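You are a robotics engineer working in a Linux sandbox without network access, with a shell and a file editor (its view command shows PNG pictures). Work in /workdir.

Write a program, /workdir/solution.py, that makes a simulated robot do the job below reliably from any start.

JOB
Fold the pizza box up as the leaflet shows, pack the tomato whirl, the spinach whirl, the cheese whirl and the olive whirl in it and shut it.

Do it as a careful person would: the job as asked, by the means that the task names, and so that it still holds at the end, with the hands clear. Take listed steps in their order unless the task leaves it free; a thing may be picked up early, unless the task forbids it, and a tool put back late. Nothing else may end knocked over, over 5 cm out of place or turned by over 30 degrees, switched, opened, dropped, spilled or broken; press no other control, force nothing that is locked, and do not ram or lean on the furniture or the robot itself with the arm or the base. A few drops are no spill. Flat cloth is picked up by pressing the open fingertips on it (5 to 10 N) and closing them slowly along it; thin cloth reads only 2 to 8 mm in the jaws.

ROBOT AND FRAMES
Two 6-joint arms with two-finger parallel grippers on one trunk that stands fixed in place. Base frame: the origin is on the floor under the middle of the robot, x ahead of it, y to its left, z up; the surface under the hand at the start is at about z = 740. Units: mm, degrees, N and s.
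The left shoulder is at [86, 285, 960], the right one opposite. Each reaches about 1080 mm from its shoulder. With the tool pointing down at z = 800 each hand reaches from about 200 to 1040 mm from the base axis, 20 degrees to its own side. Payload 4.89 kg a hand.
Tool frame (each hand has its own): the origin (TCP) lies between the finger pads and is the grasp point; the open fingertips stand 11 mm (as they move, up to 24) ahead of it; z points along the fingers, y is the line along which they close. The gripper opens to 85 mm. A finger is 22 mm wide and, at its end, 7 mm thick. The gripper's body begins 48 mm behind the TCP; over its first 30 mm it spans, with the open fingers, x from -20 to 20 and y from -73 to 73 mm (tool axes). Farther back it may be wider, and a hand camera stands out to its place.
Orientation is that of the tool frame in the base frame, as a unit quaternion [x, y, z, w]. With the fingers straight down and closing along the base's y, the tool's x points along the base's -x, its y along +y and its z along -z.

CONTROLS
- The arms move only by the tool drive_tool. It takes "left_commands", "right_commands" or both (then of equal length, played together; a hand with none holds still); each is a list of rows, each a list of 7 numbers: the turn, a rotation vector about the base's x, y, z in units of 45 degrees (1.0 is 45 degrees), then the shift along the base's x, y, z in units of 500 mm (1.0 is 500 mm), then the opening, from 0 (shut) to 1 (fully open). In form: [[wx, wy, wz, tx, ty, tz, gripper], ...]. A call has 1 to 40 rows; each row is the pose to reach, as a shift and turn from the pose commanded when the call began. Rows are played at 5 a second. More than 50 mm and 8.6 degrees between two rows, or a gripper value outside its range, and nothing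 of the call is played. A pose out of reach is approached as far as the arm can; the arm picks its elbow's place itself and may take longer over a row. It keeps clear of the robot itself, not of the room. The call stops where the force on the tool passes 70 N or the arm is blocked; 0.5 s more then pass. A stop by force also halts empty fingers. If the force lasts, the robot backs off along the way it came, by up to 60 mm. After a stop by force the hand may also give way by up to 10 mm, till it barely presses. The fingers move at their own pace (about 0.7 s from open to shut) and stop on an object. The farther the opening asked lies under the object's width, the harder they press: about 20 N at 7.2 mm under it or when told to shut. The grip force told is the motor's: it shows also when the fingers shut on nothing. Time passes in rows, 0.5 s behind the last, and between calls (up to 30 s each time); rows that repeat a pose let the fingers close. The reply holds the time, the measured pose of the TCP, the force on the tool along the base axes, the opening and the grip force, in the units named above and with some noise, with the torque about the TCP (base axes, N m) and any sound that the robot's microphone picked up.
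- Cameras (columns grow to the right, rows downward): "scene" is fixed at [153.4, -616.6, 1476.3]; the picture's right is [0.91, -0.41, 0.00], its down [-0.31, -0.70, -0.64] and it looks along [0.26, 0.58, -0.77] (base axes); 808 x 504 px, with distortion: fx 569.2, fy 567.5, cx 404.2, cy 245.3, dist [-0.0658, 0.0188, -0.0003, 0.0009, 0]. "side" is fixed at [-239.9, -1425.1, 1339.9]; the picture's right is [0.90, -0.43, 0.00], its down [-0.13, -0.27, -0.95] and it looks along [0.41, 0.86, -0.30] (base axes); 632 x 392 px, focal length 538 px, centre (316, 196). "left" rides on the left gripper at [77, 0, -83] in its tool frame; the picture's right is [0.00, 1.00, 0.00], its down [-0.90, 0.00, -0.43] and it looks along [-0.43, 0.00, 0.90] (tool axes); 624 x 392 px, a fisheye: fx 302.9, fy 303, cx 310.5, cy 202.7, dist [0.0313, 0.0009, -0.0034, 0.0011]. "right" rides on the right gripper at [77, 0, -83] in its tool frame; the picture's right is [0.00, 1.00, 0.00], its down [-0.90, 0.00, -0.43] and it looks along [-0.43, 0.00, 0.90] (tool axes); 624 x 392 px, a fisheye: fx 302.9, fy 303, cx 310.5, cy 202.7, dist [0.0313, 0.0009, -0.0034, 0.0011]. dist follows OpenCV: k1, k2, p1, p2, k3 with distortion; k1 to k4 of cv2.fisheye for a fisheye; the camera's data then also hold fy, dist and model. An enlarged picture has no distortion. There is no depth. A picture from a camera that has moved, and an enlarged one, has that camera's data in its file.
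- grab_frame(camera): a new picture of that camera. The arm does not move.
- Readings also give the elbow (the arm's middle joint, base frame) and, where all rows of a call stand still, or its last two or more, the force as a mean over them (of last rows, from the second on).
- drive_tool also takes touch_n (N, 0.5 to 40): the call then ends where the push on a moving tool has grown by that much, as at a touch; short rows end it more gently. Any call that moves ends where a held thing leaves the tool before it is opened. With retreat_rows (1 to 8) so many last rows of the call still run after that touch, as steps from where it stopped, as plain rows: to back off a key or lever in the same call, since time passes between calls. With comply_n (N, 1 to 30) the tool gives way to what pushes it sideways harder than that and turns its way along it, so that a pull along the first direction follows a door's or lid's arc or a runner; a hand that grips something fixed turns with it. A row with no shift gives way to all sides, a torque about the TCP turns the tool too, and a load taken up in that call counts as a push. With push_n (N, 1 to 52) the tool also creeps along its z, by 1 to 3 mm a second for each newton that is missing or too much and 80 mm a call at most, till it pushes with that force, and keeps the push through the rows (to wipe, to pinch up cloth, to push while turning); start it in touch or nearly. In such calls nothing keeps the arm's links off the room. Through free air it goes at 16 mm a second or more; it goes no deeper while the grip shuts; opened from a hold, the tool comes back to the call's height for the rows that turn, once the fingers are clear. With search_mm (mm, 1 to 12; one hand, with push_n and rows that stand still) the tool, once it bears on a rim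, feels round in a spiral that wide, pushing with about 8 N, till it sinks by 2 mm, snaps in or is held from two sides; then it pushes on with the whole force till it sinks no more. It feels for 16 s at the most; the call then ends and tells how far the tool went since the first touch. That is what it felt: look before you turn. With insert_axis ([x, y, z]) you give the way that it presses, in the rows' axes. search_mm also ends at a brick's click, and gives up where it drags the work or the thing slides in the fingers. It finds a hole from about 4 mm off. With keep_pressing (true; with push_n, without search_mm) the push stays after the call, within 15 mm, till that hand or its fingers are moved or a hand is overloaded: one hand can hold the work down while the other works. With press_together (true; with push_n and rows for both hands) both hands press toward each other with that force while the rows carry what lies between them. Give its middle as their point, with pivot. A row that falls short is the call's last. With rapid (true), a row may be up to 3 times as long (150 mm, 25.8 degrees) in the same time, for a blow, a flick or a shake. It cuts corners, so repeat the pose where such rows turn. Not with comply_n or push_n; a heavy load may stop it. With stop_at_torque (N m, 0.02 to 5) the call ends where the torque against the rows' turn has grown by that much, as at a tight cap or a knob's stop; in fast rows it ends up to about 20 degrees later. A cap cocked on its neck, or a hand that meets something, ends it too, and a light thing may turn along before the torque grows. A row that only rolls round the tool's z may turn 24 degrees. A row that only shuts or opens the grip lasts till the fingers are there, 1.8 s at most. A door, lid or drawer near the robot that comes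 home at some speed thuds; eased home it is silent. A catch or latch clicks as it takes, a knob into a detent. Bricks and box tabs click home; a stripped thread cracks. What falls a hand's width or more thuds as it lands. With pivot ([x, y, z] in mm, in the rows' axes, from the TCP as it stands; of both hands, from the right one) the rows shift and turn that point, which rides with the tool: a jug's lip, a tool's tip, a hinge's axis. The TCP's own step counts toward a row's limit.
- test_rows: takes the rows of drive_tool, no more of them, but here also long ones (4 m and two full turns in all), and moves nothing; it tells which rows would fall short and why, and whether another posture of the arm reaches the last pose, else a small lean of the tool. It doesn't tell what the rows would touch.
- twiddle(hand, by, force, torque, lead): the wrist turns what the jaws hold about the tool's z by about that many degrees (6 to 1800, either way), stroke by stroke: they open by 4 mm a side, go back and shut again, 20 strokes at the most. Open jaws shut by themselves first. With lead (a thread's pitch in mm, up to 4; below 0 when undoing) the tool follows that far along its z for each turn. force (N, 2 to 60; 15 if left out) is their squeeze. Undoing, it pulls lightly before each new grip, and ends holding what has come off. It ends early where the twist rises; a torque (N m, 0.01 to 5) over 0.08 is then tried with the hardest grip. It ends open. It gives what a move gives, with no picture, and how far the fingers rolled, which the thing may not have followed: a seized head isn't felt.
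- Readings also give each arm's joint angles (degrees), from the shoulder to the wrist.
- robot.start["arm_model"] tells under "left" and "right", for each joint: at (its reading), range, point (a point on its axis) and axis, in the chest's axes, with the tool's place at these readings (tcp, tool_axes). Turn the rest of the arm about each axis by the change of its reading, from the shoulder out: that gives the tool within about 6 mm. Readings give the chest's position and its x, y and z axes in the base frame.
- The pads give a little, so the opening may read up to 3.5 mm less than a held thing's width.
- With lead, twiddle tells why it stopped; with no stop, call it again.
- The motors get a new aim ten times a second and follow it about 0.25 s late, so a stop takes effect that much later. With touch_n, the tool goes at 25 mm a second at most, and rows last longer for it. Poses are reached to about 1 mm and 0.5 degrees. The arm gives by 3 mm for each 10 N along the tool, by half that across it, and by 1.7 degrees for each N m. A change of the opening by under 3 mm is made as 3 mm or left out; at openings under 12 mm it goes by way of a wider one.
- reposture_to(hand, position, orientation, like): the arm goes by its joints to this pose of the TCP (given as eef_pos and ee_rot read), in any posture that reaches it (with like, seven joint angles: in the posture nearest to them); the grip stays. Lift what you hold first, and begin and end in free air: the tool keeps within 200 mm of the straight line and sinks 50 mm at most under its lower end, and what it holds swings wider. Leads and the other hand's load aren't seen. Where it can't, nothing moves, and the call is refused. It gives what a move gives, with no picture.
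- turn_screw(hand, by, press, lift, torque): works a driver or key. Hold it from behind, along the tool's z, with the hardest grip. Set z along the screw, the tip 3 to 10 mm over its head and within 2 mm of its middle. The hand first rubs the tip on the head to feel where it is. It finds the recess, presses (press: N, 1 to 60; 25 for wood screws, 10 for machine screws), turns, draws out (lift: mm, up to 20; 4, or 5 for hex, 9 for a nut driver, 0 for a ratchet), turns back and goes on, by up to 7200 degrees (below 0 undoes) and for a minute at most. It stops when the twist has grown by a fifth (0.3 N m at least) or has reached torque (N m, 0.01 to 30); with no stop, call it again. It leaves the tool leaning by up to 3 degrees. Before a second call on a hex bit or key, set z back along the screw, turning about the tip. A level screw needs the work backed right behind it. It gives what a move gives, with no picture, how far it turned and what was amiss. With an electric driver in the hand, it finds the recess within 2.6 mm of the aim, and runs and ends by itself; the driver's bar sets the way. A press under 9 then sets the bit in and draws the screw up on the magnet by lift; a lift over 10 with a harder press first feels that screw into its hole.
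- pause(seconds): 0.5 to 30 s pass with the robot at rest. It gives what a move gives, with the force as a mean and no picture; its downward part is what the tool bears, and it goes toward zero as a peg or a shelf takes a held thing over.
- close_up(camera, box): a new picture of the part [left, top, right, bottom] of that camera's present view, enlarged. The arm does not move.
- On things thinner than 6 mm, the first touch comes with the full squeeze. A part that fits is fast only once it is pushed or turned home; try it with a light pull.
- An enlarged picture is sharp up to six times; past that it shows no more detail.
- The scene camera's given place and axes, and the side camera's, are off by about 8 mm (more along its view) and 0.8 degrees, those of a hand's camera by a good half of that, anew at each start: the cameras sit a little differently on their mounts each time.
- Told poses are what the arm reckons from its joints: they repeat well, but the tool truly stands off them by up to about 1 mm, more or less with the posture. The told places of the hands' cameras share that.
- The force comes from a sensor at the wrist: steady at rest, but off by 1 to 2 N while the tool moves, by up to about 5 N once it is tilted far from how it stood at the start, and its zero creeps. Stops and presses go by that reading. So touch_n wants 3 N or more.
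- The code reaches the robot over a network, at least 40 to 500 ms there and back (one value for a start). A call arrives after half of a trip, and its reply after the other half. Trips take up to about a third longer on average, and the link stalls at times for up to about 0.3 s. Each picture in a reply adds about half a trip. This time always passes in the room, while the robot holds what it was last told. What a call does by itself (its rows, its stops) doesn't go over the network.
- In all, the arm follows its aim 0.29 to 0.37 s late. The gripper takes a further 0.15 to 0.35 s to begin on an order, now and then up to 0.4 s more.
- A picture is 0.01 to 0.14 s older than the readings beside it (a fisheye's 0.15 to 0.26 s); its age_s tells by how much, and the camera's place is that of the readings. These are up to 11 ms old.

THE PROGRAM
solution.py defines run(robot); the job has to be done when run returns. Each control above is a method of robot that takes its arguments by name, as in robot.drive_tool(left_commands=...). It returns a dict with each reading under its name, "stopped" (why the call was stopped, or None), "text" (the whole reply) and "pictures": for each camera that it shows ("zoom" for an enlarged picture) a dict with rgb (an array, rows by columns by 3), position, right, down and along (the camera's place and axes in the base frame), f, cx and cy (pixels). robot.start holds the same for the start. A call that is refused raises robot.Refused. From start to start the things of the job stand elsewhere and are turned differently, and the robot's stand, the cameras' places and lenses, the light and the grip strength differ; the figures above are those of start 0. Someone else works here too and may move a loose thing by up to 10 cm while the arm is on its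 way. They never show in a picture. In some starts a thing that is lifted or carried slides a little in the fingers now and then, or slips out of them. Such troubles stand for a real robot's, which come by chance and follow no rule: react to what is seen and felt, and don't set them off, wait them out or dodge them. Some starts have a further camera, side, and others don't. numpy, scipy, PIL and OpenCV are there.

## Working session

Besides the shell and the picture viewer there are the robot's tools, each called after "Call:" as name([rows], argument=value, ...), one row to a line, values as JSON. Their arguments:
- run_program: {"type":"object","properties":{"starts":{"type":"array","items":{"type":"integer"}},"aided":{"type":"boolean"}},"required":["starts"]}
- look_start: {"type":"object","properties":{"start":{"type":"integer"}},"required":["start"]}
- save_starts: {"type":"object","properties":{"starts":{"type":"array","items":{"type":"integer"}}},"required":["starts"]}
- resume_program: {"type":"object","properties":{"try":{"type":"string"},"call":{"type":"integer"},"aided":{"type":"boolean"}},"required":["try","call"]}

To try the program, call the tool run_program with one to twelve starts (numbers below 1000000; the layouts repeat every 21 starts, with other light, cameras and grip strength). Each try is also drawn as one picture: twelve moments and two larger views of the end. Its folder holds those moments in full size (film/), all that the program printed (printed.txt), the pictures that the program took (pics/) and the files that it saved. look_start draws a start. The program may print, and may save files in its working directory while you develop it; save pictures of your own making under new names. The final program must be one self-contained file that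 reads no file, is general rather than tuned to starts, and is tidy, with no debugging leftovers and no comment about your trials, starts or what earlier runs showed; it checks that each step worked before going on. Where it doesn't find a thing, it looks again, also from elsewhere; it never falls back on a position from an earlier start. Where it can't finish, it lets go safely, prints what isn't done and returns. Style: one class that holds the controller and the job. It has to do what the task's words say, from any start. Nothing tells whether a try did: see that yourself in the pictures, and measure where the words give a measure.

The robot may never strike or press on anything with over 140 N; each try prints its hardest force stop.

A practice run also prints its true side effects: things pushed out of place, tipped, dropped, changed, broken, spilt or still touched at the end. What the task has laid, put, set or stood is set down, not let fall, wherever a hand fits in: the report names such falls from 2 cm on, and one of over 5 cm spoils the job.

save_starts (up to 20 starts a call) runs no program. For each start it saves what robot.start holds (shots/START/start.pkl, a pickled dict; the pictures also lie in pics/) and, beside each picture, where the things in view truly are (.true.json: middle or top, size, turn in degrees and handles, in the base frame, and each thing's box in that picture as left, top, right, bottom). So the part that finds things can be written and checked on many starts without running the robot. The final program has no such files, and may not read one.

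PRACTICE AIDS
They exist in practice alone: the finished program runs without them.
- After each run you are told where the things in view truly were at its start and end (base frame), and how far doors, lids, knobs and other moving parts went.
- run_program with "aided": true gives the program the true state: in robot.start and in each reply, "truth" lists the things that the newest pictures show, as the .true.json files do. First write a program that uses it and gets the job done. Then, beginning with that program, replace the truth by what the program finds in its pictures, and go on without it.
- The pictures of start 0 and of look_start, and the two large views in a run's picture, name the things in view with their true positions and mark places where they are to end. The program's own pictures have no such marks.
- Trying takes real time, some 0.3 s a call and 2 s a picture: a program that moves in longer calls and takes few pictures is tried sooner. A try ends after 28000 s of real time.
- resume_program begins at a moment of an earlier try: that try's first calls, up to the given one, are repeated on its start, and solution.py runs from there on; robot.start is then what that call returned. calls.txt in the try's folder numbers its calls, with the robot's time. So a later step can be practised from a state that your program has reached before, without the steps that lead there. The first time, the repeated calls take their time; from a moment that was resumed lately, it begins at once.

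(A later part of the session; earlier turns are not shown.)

```bash
cd /workdir && ls && wc -l src/*
```

```text
__pycache__
build.sh
dev
last.sh
m.png
m_leaf.png
m_scene0.png
m_scene1.png
mk.sh
pics
r_a.png
r_b.png
r_c.png
res.sh
runs
shots
snap
solution.py
src
start0
  159 src/a_head.py
  134 src/b_class.py
  100 src/c_plan.py
  150 src/d_vision.py
   61 src/d_wfind.py
  218 src/e_steps.py
  197 src/f_job.py
   97 src/z_dev.py
 1116 total
```

```bash
cd /workdir && cat src/a_head.py src/b_class.py src/c_plan.py
```

```text
"""Folds the pizza box as its leaflet shows, packs the four whirls and shuts the lid.

Lengths are in mm, angles in degrees, forces in N. The box frame has its origin on the table under the
middle of the box's floor: Y runs to the front wall, X to the side far from the robot, Z up.
"""
from collections import namedtuple
from functools import partial
from itertools import product

import cv2
import numpy as np
from scipy.ndimage import map_coordinates
from scipy.spatial.transform import Rotation


def vec(*values):
    return np.array(values, float)


def sin(angle):
    return np.sin(np.radians(angle))


def cos(angle):
    return np.cos(np.radians(angle))


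def length(v):
    return np.linalg.norm(v, axis=-1)


def unit(v):
    return v / (length(v)[..., None] + 1e-9)


def dot(a, b):
    return np.sum(a * b, axis=-1)


def turn(axis, angle=1):
    return cv2.Rodrigues(np.radians(angle) * axis)[0]


def turn_between(start, end):
    return np.degrees(Rotation.from_matrix(end @ start.T).as_rotvec())


def mirrored(half):
    return half + [(-x, y) for x, y in reversed(half)]


def padded(items, count):
    return items + items[-1:] * (count - len(items))


def shortfall(room, wanted):
    return np.maximum(0, wanted - room) ** 2 / wanted


X, Y, Z = np.eye(3)
TABLE = 740.0

# The blank, lying flat: each panel's parent, its direction from the crease, the crease's distance and its outline.
CARD, CREASE_TORQUE = 3.0, 255.
SIDE, FRONT, BACK, EAR, WING, LID, FLAP = 81.5, 86.5, 86.5, 83.2, 77.2, 134.4, 297.7
Panel = namedtuple('Panel', 'parent outward crease outline')
PANELS = {
    'floor': Panel(None, Y, -BACK, mirrored([(SIDE, FRONT), (SIDE, -BACK)])),
    'front wall': Panel('floor', Y, FRONT, mirrored([(81, FRONT), (81, 134.5)])),
    'wall top': Panel('front wall', Y, 134.5, mirrored([(79, 134.5), (79, 141.4)])),
    'inner wall': Panel('wall top', Y, 141.4, mirrored([(78.5, 141.4), (76, 186), (60, 186), (58, 189), (30, 189),
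                                                        (28, 186)])),
    'back wall': Panel('floor', -Y, BACK, mirrored([(81, -BACK), (81, -LID)])),
    'lid': Panel('back wall', -Y, LID, mirrored([(WING, -LID), (WING, -FLAP)])),
    'flap': Panel('lid', -Y, FLAP, mirrored([(71.5, -FLAP), (60, -337)])),
}
FLANKS = {'far': 1, 'near': -1}
PANELS.update({
    f'{flank} {name}': Panel(parent, outward, crease, [(sign * x, y) for x, y in outline])
    for flank, sign in FLANKS.items() for name, parent, outward, crease, outline in (
        ('side', 'floor', sign * X, SIDE, [(SIDE, EAR), (129.7, EAR), (129.7, -EAR), (SIDE, -EAR)]),
        ('front ear', f'{flank} side', Y, EAR, [(85, EAR), (85, 141.6), (118, 141.6), (127.6, 121), (127.6, EAR)]),
        ('back ear', f'{flank} side', -Y, EAR, [(85, -EAR), (85, -138.3), (118, -138.3), (127.6, -118), (127.6, -EAR)]),
        ('wing', 'lid', sign * X, WING, [(WING, -141), (92.5, -148), (109.5, -170), (116.7, -185), (116.7, -275),
                                         (WING, -290.5)]))})
FLAT = dict.fromkeys(PANELS, 0.)
PLACE = ('x', 'y', 'yaw')

# The whirls, in packing order: how strongly each one's spiral shows in red, green and blue, and its place in the box.
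SPIRALS = {'tomato': vec(.29, .61, .73), 'spinach': vec(.59, .43, .68), 'cheese': vec(.3, .38, .87), 'olive': vec(.55, .58, .6)}
SPOTS = dict(zip(SPIRALS, (vec(33, -35, 0), vec(-33, -35, 0), vec(33, 31, 0), vec(-33, 31, 0))))

# The arms and their grippers; gripper points are in tool axes, from the TCP, and balls are (x, y, z, radius).
HANDS = ('left', 'right')
OTHER = {'left': 'right', 'right': 'left'}
END = {'left': 1, 'right': -1}
ARM_BASE = {hand: vec(60, 420 * END[hand], 960) for hand in HANDS}
UPPER_ARM, FOREARM, WRIST_OFFSET, WRIST_LINK, TOOL_LENGTH = 425, 392, 134, 100, 242
JOINT_GIVE = vec(.22, .41, .1, 2.2, 2., 8.) * 1e-6
TIP = 23.9 * Z
HEEL, TOE = TIP + 11 * X, TIP - 11 * X
FINGER_CORNERS = np.array([TIP + (a * x, b * y, -back) for x, y, back in ((11, 5.5, 0), (11, 5.5, 24), (7, 12, 7), (7, 12, 24))
                           for a in (1, -1) for b in (1, -1)])
FINGER_BALLS = np.array([(0, 3, 12, 12), (0, 4, -4, 13), (0, 9, -20, 15), (0, 18, -36, 16)], float)
HAND_BALLS = np.array([(0, 42, -62, 21), (0, -42, -62, 21), (0, 0, -62, 28), (80, 0, -95, 28), (45, 0, -112, 20)]
                      + [(0, 0, z, 42) for z in (-105, -145, -185, -225, -262)], float)
PARKED = {hand: vec(420, 330 * END[hand], TABLE + 270) for hand in HANDS}
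HOLDING_FORCE = 44 * Z
CARD_TINT = 0.42

Posture = namedtuple('Posture', 'slack pivots hinges')
View = namedtuple('View', 'camera data rgb tint card seen')

# A way point: the tool's point `at` goes to `point`, where the tool is to feel `force`, by `step` mm a row.
Way = namedtuple('Way', 'point axes at grip force step', defaults=(TIP, 0., 0 * Z, 40.))
# A move: way points for each hand that moves, a pause after them, and whether they end by feeling for a surface.
Move = namedtuple('Move', 'left right pause feels', defaults=((), (), 0, False))
# A plan: the hand that holds the blank down and where, and the moves.
Plan = namedtuple('Plan', 'holder hold moves')
# A step: what makes its plan, the choices for that (the better first), the angles that it leaves and those that must hold.
Step = namedtuple('Step', 'name planner choices leaves limits', defaults=({}, {}))


class Trouble(Exception):
    """A step did not go as planned."""


def tool(azimuth, lean_x=0, lean_y=0):
    """Tool axes: pointing down, the camera toward the azimuth, the wrist leaning toward X and toward Y."""
    return turn(Y, lean_x) @ turn(X, -lean_y) @ turn(Z, azimuth - 180) @ np.diag([-1., 1, -1])


def leading(axes, direction):
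    """The corner or edge of the shut fingers' tip that lies farthest in a direction."""
    ahead = FINGER_CORNERS[:4] @ axes.T @ direction
    return FINGER_CORNERS[:4][ahead > ahead.max() - .3].mean(0)


def panel_frame(name, angles):
    """The turn and shift that take a panel from the flat blank to its place in the box frame."""
    if name is None:
        return np.eye(3), 0 * Z
    panel = PANELS[name]
    axes, shift = panel_frame(panel.parent, angles)
    crease = panel.outward * panel.crease + CARD / 2 * Z
    fold = turn(np.cross(panel.outward, Z), angles.get(name, 0))
    return axes @ fold, shift + axes @ (crease - fold @ crease)


def on_panel(name, point, angles):
    """Where a point of the flat blank goes with its panel, and how the panel is turned."""
    axes, shift = panel_frame(name, angles)
    return axes @ point + shift, axes


def raised(way, height, step=40.):
    return way._replace(point=way.point + height * Z, force=0 * Z, step=step)


class PizzaBoxPacker:
    def __init__(self, robot):
        self.robot = robot
        self.reading = robot.start
        self.aimed = {hand: self.pose(hand) for hand in HANDS}
        self.stands = {hand: Way(*self.pose(hand), 0 * Z, min(85., self.reading[hand + '_opening'])) for hand in HANDS}
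        self.holder = self.hold = None
        self.state = dict.fromkeys(['x', 'y', 'yaw', 'blur', *PANELS, *product((*HANDS, 'scene'), range(6))], 0.)
        self.grey = {}
        self.rim, self.rim_panel = self.sample_rims()
        self.whirls = {}
        self.table_edge = None

    # ---------------------------------------------------------------- the arms

    def call(self, control, **arguments):
        reply = getattr(self.robot, control)(**arguments)
        if 'left_eef_pos' in reply:
            self.reading = reply
        return reply

    def pose(self, hand):
        return vec(*self.reading[hand + '_eef_pos']), Rotation.from_quat(self.reading[hand + '_ee_rot']).as_matrix()

    def force(self, hand):
        return vec(*self.reading[hand + '_wrist_force'])

    @staticmethod
    def posture(hand, tcp, axes):
        """The elbow-up posture for tool poses: how far it is from the arm's limits, and its joints' places and axes."""
        base, side, along = ARM_BASE[hand], END[hand], axes[..., 2]
        wrist = tcp - TOOL_LENGTH * along
        dx, dy = wrist[..., 0] - base[0], wrist[..., 1] - base[1]
        heading = np.arctan2(dy, dx) + side * np.arcsin(np.minimum(1, WRIST_OFFSET / np.hypot(dx, dy)))
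        ahead = np.stack([np.cos(heading), np.sin(heading), 0 * heading], -1)
        across = np.cross(Z, ahead)
        link = unit(np.cross(along, across))
        knuckle = wrist - WRIST_LINK * link
        out, up = dot(knuckle - base, ahead), knuckle[..., 2] - base[2]
        span = np.hypot(out, up)
        roll = np.degrees(np.arccos(np.clip(-dot(axes[..., 0], link), -1, 1)))
        slack = np.minimum(np.minimum(UPPER_ARM + FOREARM - 10 - span, out - 120), 3 * (165 - roll))
        bend = np.clip((UPPER_ARM ** 2 + span ** 2 - FOREARM ** 2) / (2 * UPPER_ARM * span), -1, 1)
        lift = (np.arctan2(up, out) + np.arccos(bend))[..., None]
        elbow = base + UPPER_ARM * (np.cos(lift) * ahead + np.sin(lift) * Z)
        return Posture(slack, (base, base, elbow, knuckle, knuckle, wrist), (Z, across, across, across, link, along))

    def balls(self, hand, tcp, axes, opening):
        """Balls that cover the arm and, last, its gripper: their centres for each pose, and their radii."""
        _, (base, _, elbow, knuckle, _, wrist), (_, across, _, _, link, _) = self.posture(hand, tcp, axes)
        inward = -END[hand] * across
        limbs = ((base + 138 * inward, elbow + 138 * inward, 57, 6), (elbow + 7 * inward, knuckle - 127 * inward, 42, 9),
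                 (knuckle - 147 * inward, knuckle, 42, 4), (knuckle - 10 * link, wrist, 42, 3))
        arm = [(a + (b - a) * t, radius) for a, b, radius, count in limbs for t in np.linspace(0, 1, count)]
        finger = FINGER_BALLS + vec(0, opening * .56, -opening ** 2 / 560, 0)
        gripper = [(tcp + axes @ ball[:3], ball[3]) for ball in (*HAND_BALLS, *finger, *finger * vec(1, -1, 1, 1))]
        centres, radii = zip(*arm, *gripper)
        return np.stack(centres, -2), np.array(radii)

    def aim(self, hand, way):
        """The pose to command so that the arm, giving under the way point's force, stands at the way point."""
        tcp, along, force = way.point - way.axes @ way.at, way.axes[:, 2], way.force
        moment = np.cross(way.axes @ way.at, force)
        _, pivots, hinges = self.posture(hand, tcp, way.axes)
        levers = np.array([(*np.cross(hinge, tcp - pivot), *hinge) for pivot, hinge in zip(pivots, hinges)])
        give = (JOINT_GIVE * (levers @ (*force, *moment))) @ levers
        give += (*(.185 * force + .115 * along * (along @ force)), *(1.84e-5 * moment))
        return tcp - give[:3], turn(-np.degrees(give[3:])) @ way.axes

    def rows(self, move):
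        """Cuts a move into rows: for each hand that moves, the position, axes and opening to command."""
        ways = {hand: getattr(move, hand) for hand in HANDS if getattr(move, hand)}
        last, rows = self.aimed, {hand: [] for hand in ways}
        for index in range(max(map(len, ways.values()))):
            way = {hand: ways[hand][min(index, len(ways[hand]) - 1)] for hand in ways}
            goal = {hand: self.aim(hand, way[hand]) for hand in ways}
            shift = {hand: goal[hand][0] - last[hand][0] for hand in ways}
            swivel = {hand: turn_between(last[hand][1], goal[hand][1]) for hand in ways}
            count = int(np.ceil(max(max(length(shift[hand]) / way[hand].step, length(swivel[hand]) / 8, 1) for hand in ways)))
            for hand in ways:
                rows[hand] += [(last[hand][0] + t * shift[hand], turn(t * swivel[hand]) @ last[hand][1], way[hand].grip)
                               for t in np.arange(1, count + 1) / count]
            last = goal
        return rows

    def go(self, move):
        """Plays a move given in the base frame. A hand that holds the blank bears against the other's push."""
        if self.holder and getattr(move, self.holder):
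            self.holder = self.hold = None
        if self.holder:
            pushes = [way.force * (X + Y) for way in getattr(move, OTHER[self.holder])]
            move = move._replace(**{self.holder: [self.stands[self.holder]._replace(force=HOLDING_FORCE - .9 * push)
                                                  for push in pushes]})
        rows = self.rows(move)
        for first in range(0, len(next(iter(rows.values()))), 40):
            part = {hand: rows[hand][first:first + 40] for hand in rows}
            reply = self.call('drive_tool', **{hand + '_commands': [
                [*(turn_between(self.aimed[hand][1], axes) / 45).tolist(), *((tcp - self.aimed[hand][0]) / 500).tolist(),
                 float(grip / 85)] for tcp, axes, grip in part[hand]] for hand in part})
            short = [hand for hand in part if reply['stopped'] or f'{hand} hand out of reach' in reply['text']]
            for hand in part:
                self.aimed[hand] = self.pose(hand) if hand in short else part[hand][-1][:2]
                self.stands[hand] = Way(*self.pose(hand), 0 * Z, part[hand][-1][2])
            if short:
                self.holder = self.hold = None
                raise Trouble(reply['stopped'] or f'the {short[0]} arm fell short')
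        for hand in rows:
            self.stands[hand] = getattr(move, hand)[-1]
            if length(self.force(hand) - self.stands[hand].force) > 30:
                raise Trouble(f'the {hand} hand met something')
        if move.pause:
            self.call('pause', seconds=move.pause)

    def place(self):
        return vec(*(self.state[name] for name in PLACE))

    def box_frame(self, place=None):
        x, y, yaw = self.place() if place is None else place
        return turn(Z, yaw), vec(x, y, TABLE)

    def in_base(self, way, place=None):
        axes, origin = self.box_frame(place)
        return way._replace(point=origin + axes @ way.point, axes=axes @ way.axes, force=axes @ way.force)

    def play(self, *moves):
        """Plays moves given in the box frame. Where a hand has felt a surface, its later moves go by where that truly is."""
        found = dict.fromkeys(HANDS, 0 * Z)
        for move in moves:
            ways = {hand: [way._replace(point=way.point + found[hand]) for way in map(self.in_base, getattr(move, hand))]
                    for hand in HANDS if getattr(move, hand)}
            self.go(move._replace(**ways))
            for hand in ways if move.feels else ():
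                tcp, axes = self.pose(hand)
                found[hand] = found[hand] + tcp + axes @ ways[hand][-1].at - ways[hand][-1].point

    # ---------------------------------------------------------------- reach and room

    @staticmethod
    def tracks(plan):
        """The TCP positions and axes of each hand in a plan, side by side, and its widest opening."""
        ways, done = {plan.holder: [plan.hold]} if plan.holder else {}, 1
        for move in plan.moves:
            count = max(len(move.left), len(move.right))
            for hand in HANDS:
                added = list(getattr(move, hand))
                if added or hand in ways:
                    earlier = ways.get(hand) or added[:1]
                    ways[hand] = padded(padded(earlier, done) + added, done + count)
            done += count
        return {hand: (np.array([way.point - way.axes @ way.at for way in track]), np.array([way.axes for way in track]),
                       max(way.grip for way in track)) for hand, track in ways.items()}

    @staticmethod
    def placed(tracks, places):
        """Tracks in the base frame, with the box at each of the places (x, y, yaw)."""
        frames = Rotation.from_euler('z', places[:, 2:], degrees=True).as_matrix()[:, None]
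        origins = np.column_stack([places[:, :2], np.full(len(places), TABLE)])[:, None]
        return {hand: (origins + (frames @ tcp[..., None])[..., 0], frames @ axes, opening)
                for hand, (tcp, axes, opening) in tracks.items()}

    @staticmethod
    def gap(centres, radii, other_centres, other_radii):
        """The least gap between two sets of balls, for each pose."""
        squares = (dot(centres, centres)[..., :, None] + dot(other_centres, other_centres)[..., None, :]
                   - 2 * centres @ np.swapaxes(other_centres, -1, -2))
        return (np.sqrt(np.abs(squares)) - radii[:, None] - other_radii).min((-1, -2))

    def stretch(self, tracks):
        """For each pose, a cost for coming near an arm's limits."""
        return sum(shortfall(self.posture(hand, tcp, axes).slack, 30) for hand, (tcp, axes, _) in tracks.items())

    def crowding(self, tracks, points=None):
        """For each pose, a cost for the arms coming near each other or the points."""
        balls = [self.balls(hand, *track) for hand, track in tracks.items()]
        cost = 3 * shortfall(self.gap(*balls[0], *balls[1]), 20) if len(balls) == 2 else 0
        return cost if points is None else cost + sum(3 * shortfall(self.gap(*arm, points, 0), 20) for arm in balls)

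    def variants(self, step, angles):
        """Every way of choosing for a step: the choices, their cost for not being the preferred ones, and the tracks."""
        for picks in product(*map(enumerate, step.choices.values())):
            ranks, values = zip(*picks)
            choices = dict(zip(step.choices, values))
            yield choices, 2 * sum(ranks), self.tracks(step.planner(angles, **choices))

    def choose(self, step, places=None):
        """The choices with which a step has the most reach and room."""
        def cost(variant):
            tracks = self.placed(variant[2], np.array([self.place()]) if places is None else places)
            return variant[1] + self.stretch(tracks).max() + np.max(self.crowding(tracks))

        return min(self.variants(step, self.state), key=cost)[0]

    def travel(self, **goals):
        """Takes hands to their goals in the base frame, together or in turn, at the height that leaves the most room."""
        def over(way, height):
            return raised(way, max(0, TABLE + height - way.point[2]))

        def cost(route):
            poses, total = {hand: [(*self.aimed[hand], self.stands[hand].grip)] for hand in HANDS}, 0
            for move in route:
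                rows = self.rows(move)
                count = max(map(len, rows.values()))
                poses = {hand: rows.get(hand) or poses[hand][-1:] * count for hand in HANDS}
                tracks = {hand: [np.array(part) for part in zip(*poses[hand])] for hand in HANDS}
                tracks = {hand: (tcp, axes, grips.max()) for hand, (tcp, axes, grips) in tracks.items()}
                total += count + self.crowding(tracks).sum()
                moving = {hand: tracks[hand] for hand in rows}
                total += self.stretch(moving).sum() + sum(self.crowding({hand: moving[hand]}, box).sum() for hand in moving)
            return total

        box = self.rim_points(self.state)[1, ::2]
        orders = [[goals]] + ([[[hand], [OTHER[hand]]] for hand in HANDS] if len(goals) == 2 else [])
        routes = [[Move(**{hand: [over(self.stands[hand], height), over(goals[hand], height), goals[hand]] for hand in group})
                   for group in order] for height in (90, 150, 220, 290) for order in orders]
        for move in min(routes, key=cost):
            self.go(move)

    def lookout(self, hand, target, height, swivel=0):
        """A pose from which a hand's camera sees a place on the table, leaning back as far as its reach asks."""
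        home = unit((ARM_BASE[hand] - target) * (X + Y))
        for lean in (0, 10, 20, 30):
            axes = turn(np.cross(Z, home), lean) @ tool(np.degrees(np.arctan2(home[1], home[0])) + swivel)
            tip = target + height / cos(lean) * -axes[:, 2] + 20 * axes[:, 0]
            if self.posture(hand, tip - axes @ TIP, axes).slack > 25:
                break
        return Way(tip, axes)

    def box_lookout(self, hand, hold=None, above=90, swivel=0):
        """The lookout over a hand's own end of the box, clear of the other hand's hold."""
        axes, origin = self.box_frame()
        rim = (self.rim_points(self.state)[1] - origin) @ axes
        along = max(70 if hand == 'left' else 170, END[hand] * hold.point[1] + 140 if hold else 0)
        top = max(50, rim[END[hand] * rim[:, 1] > along - 150, 2].max())
        return self.lookout(hand, origin + END[hand] * along * axes[:, 1], top + above, swivel)
```

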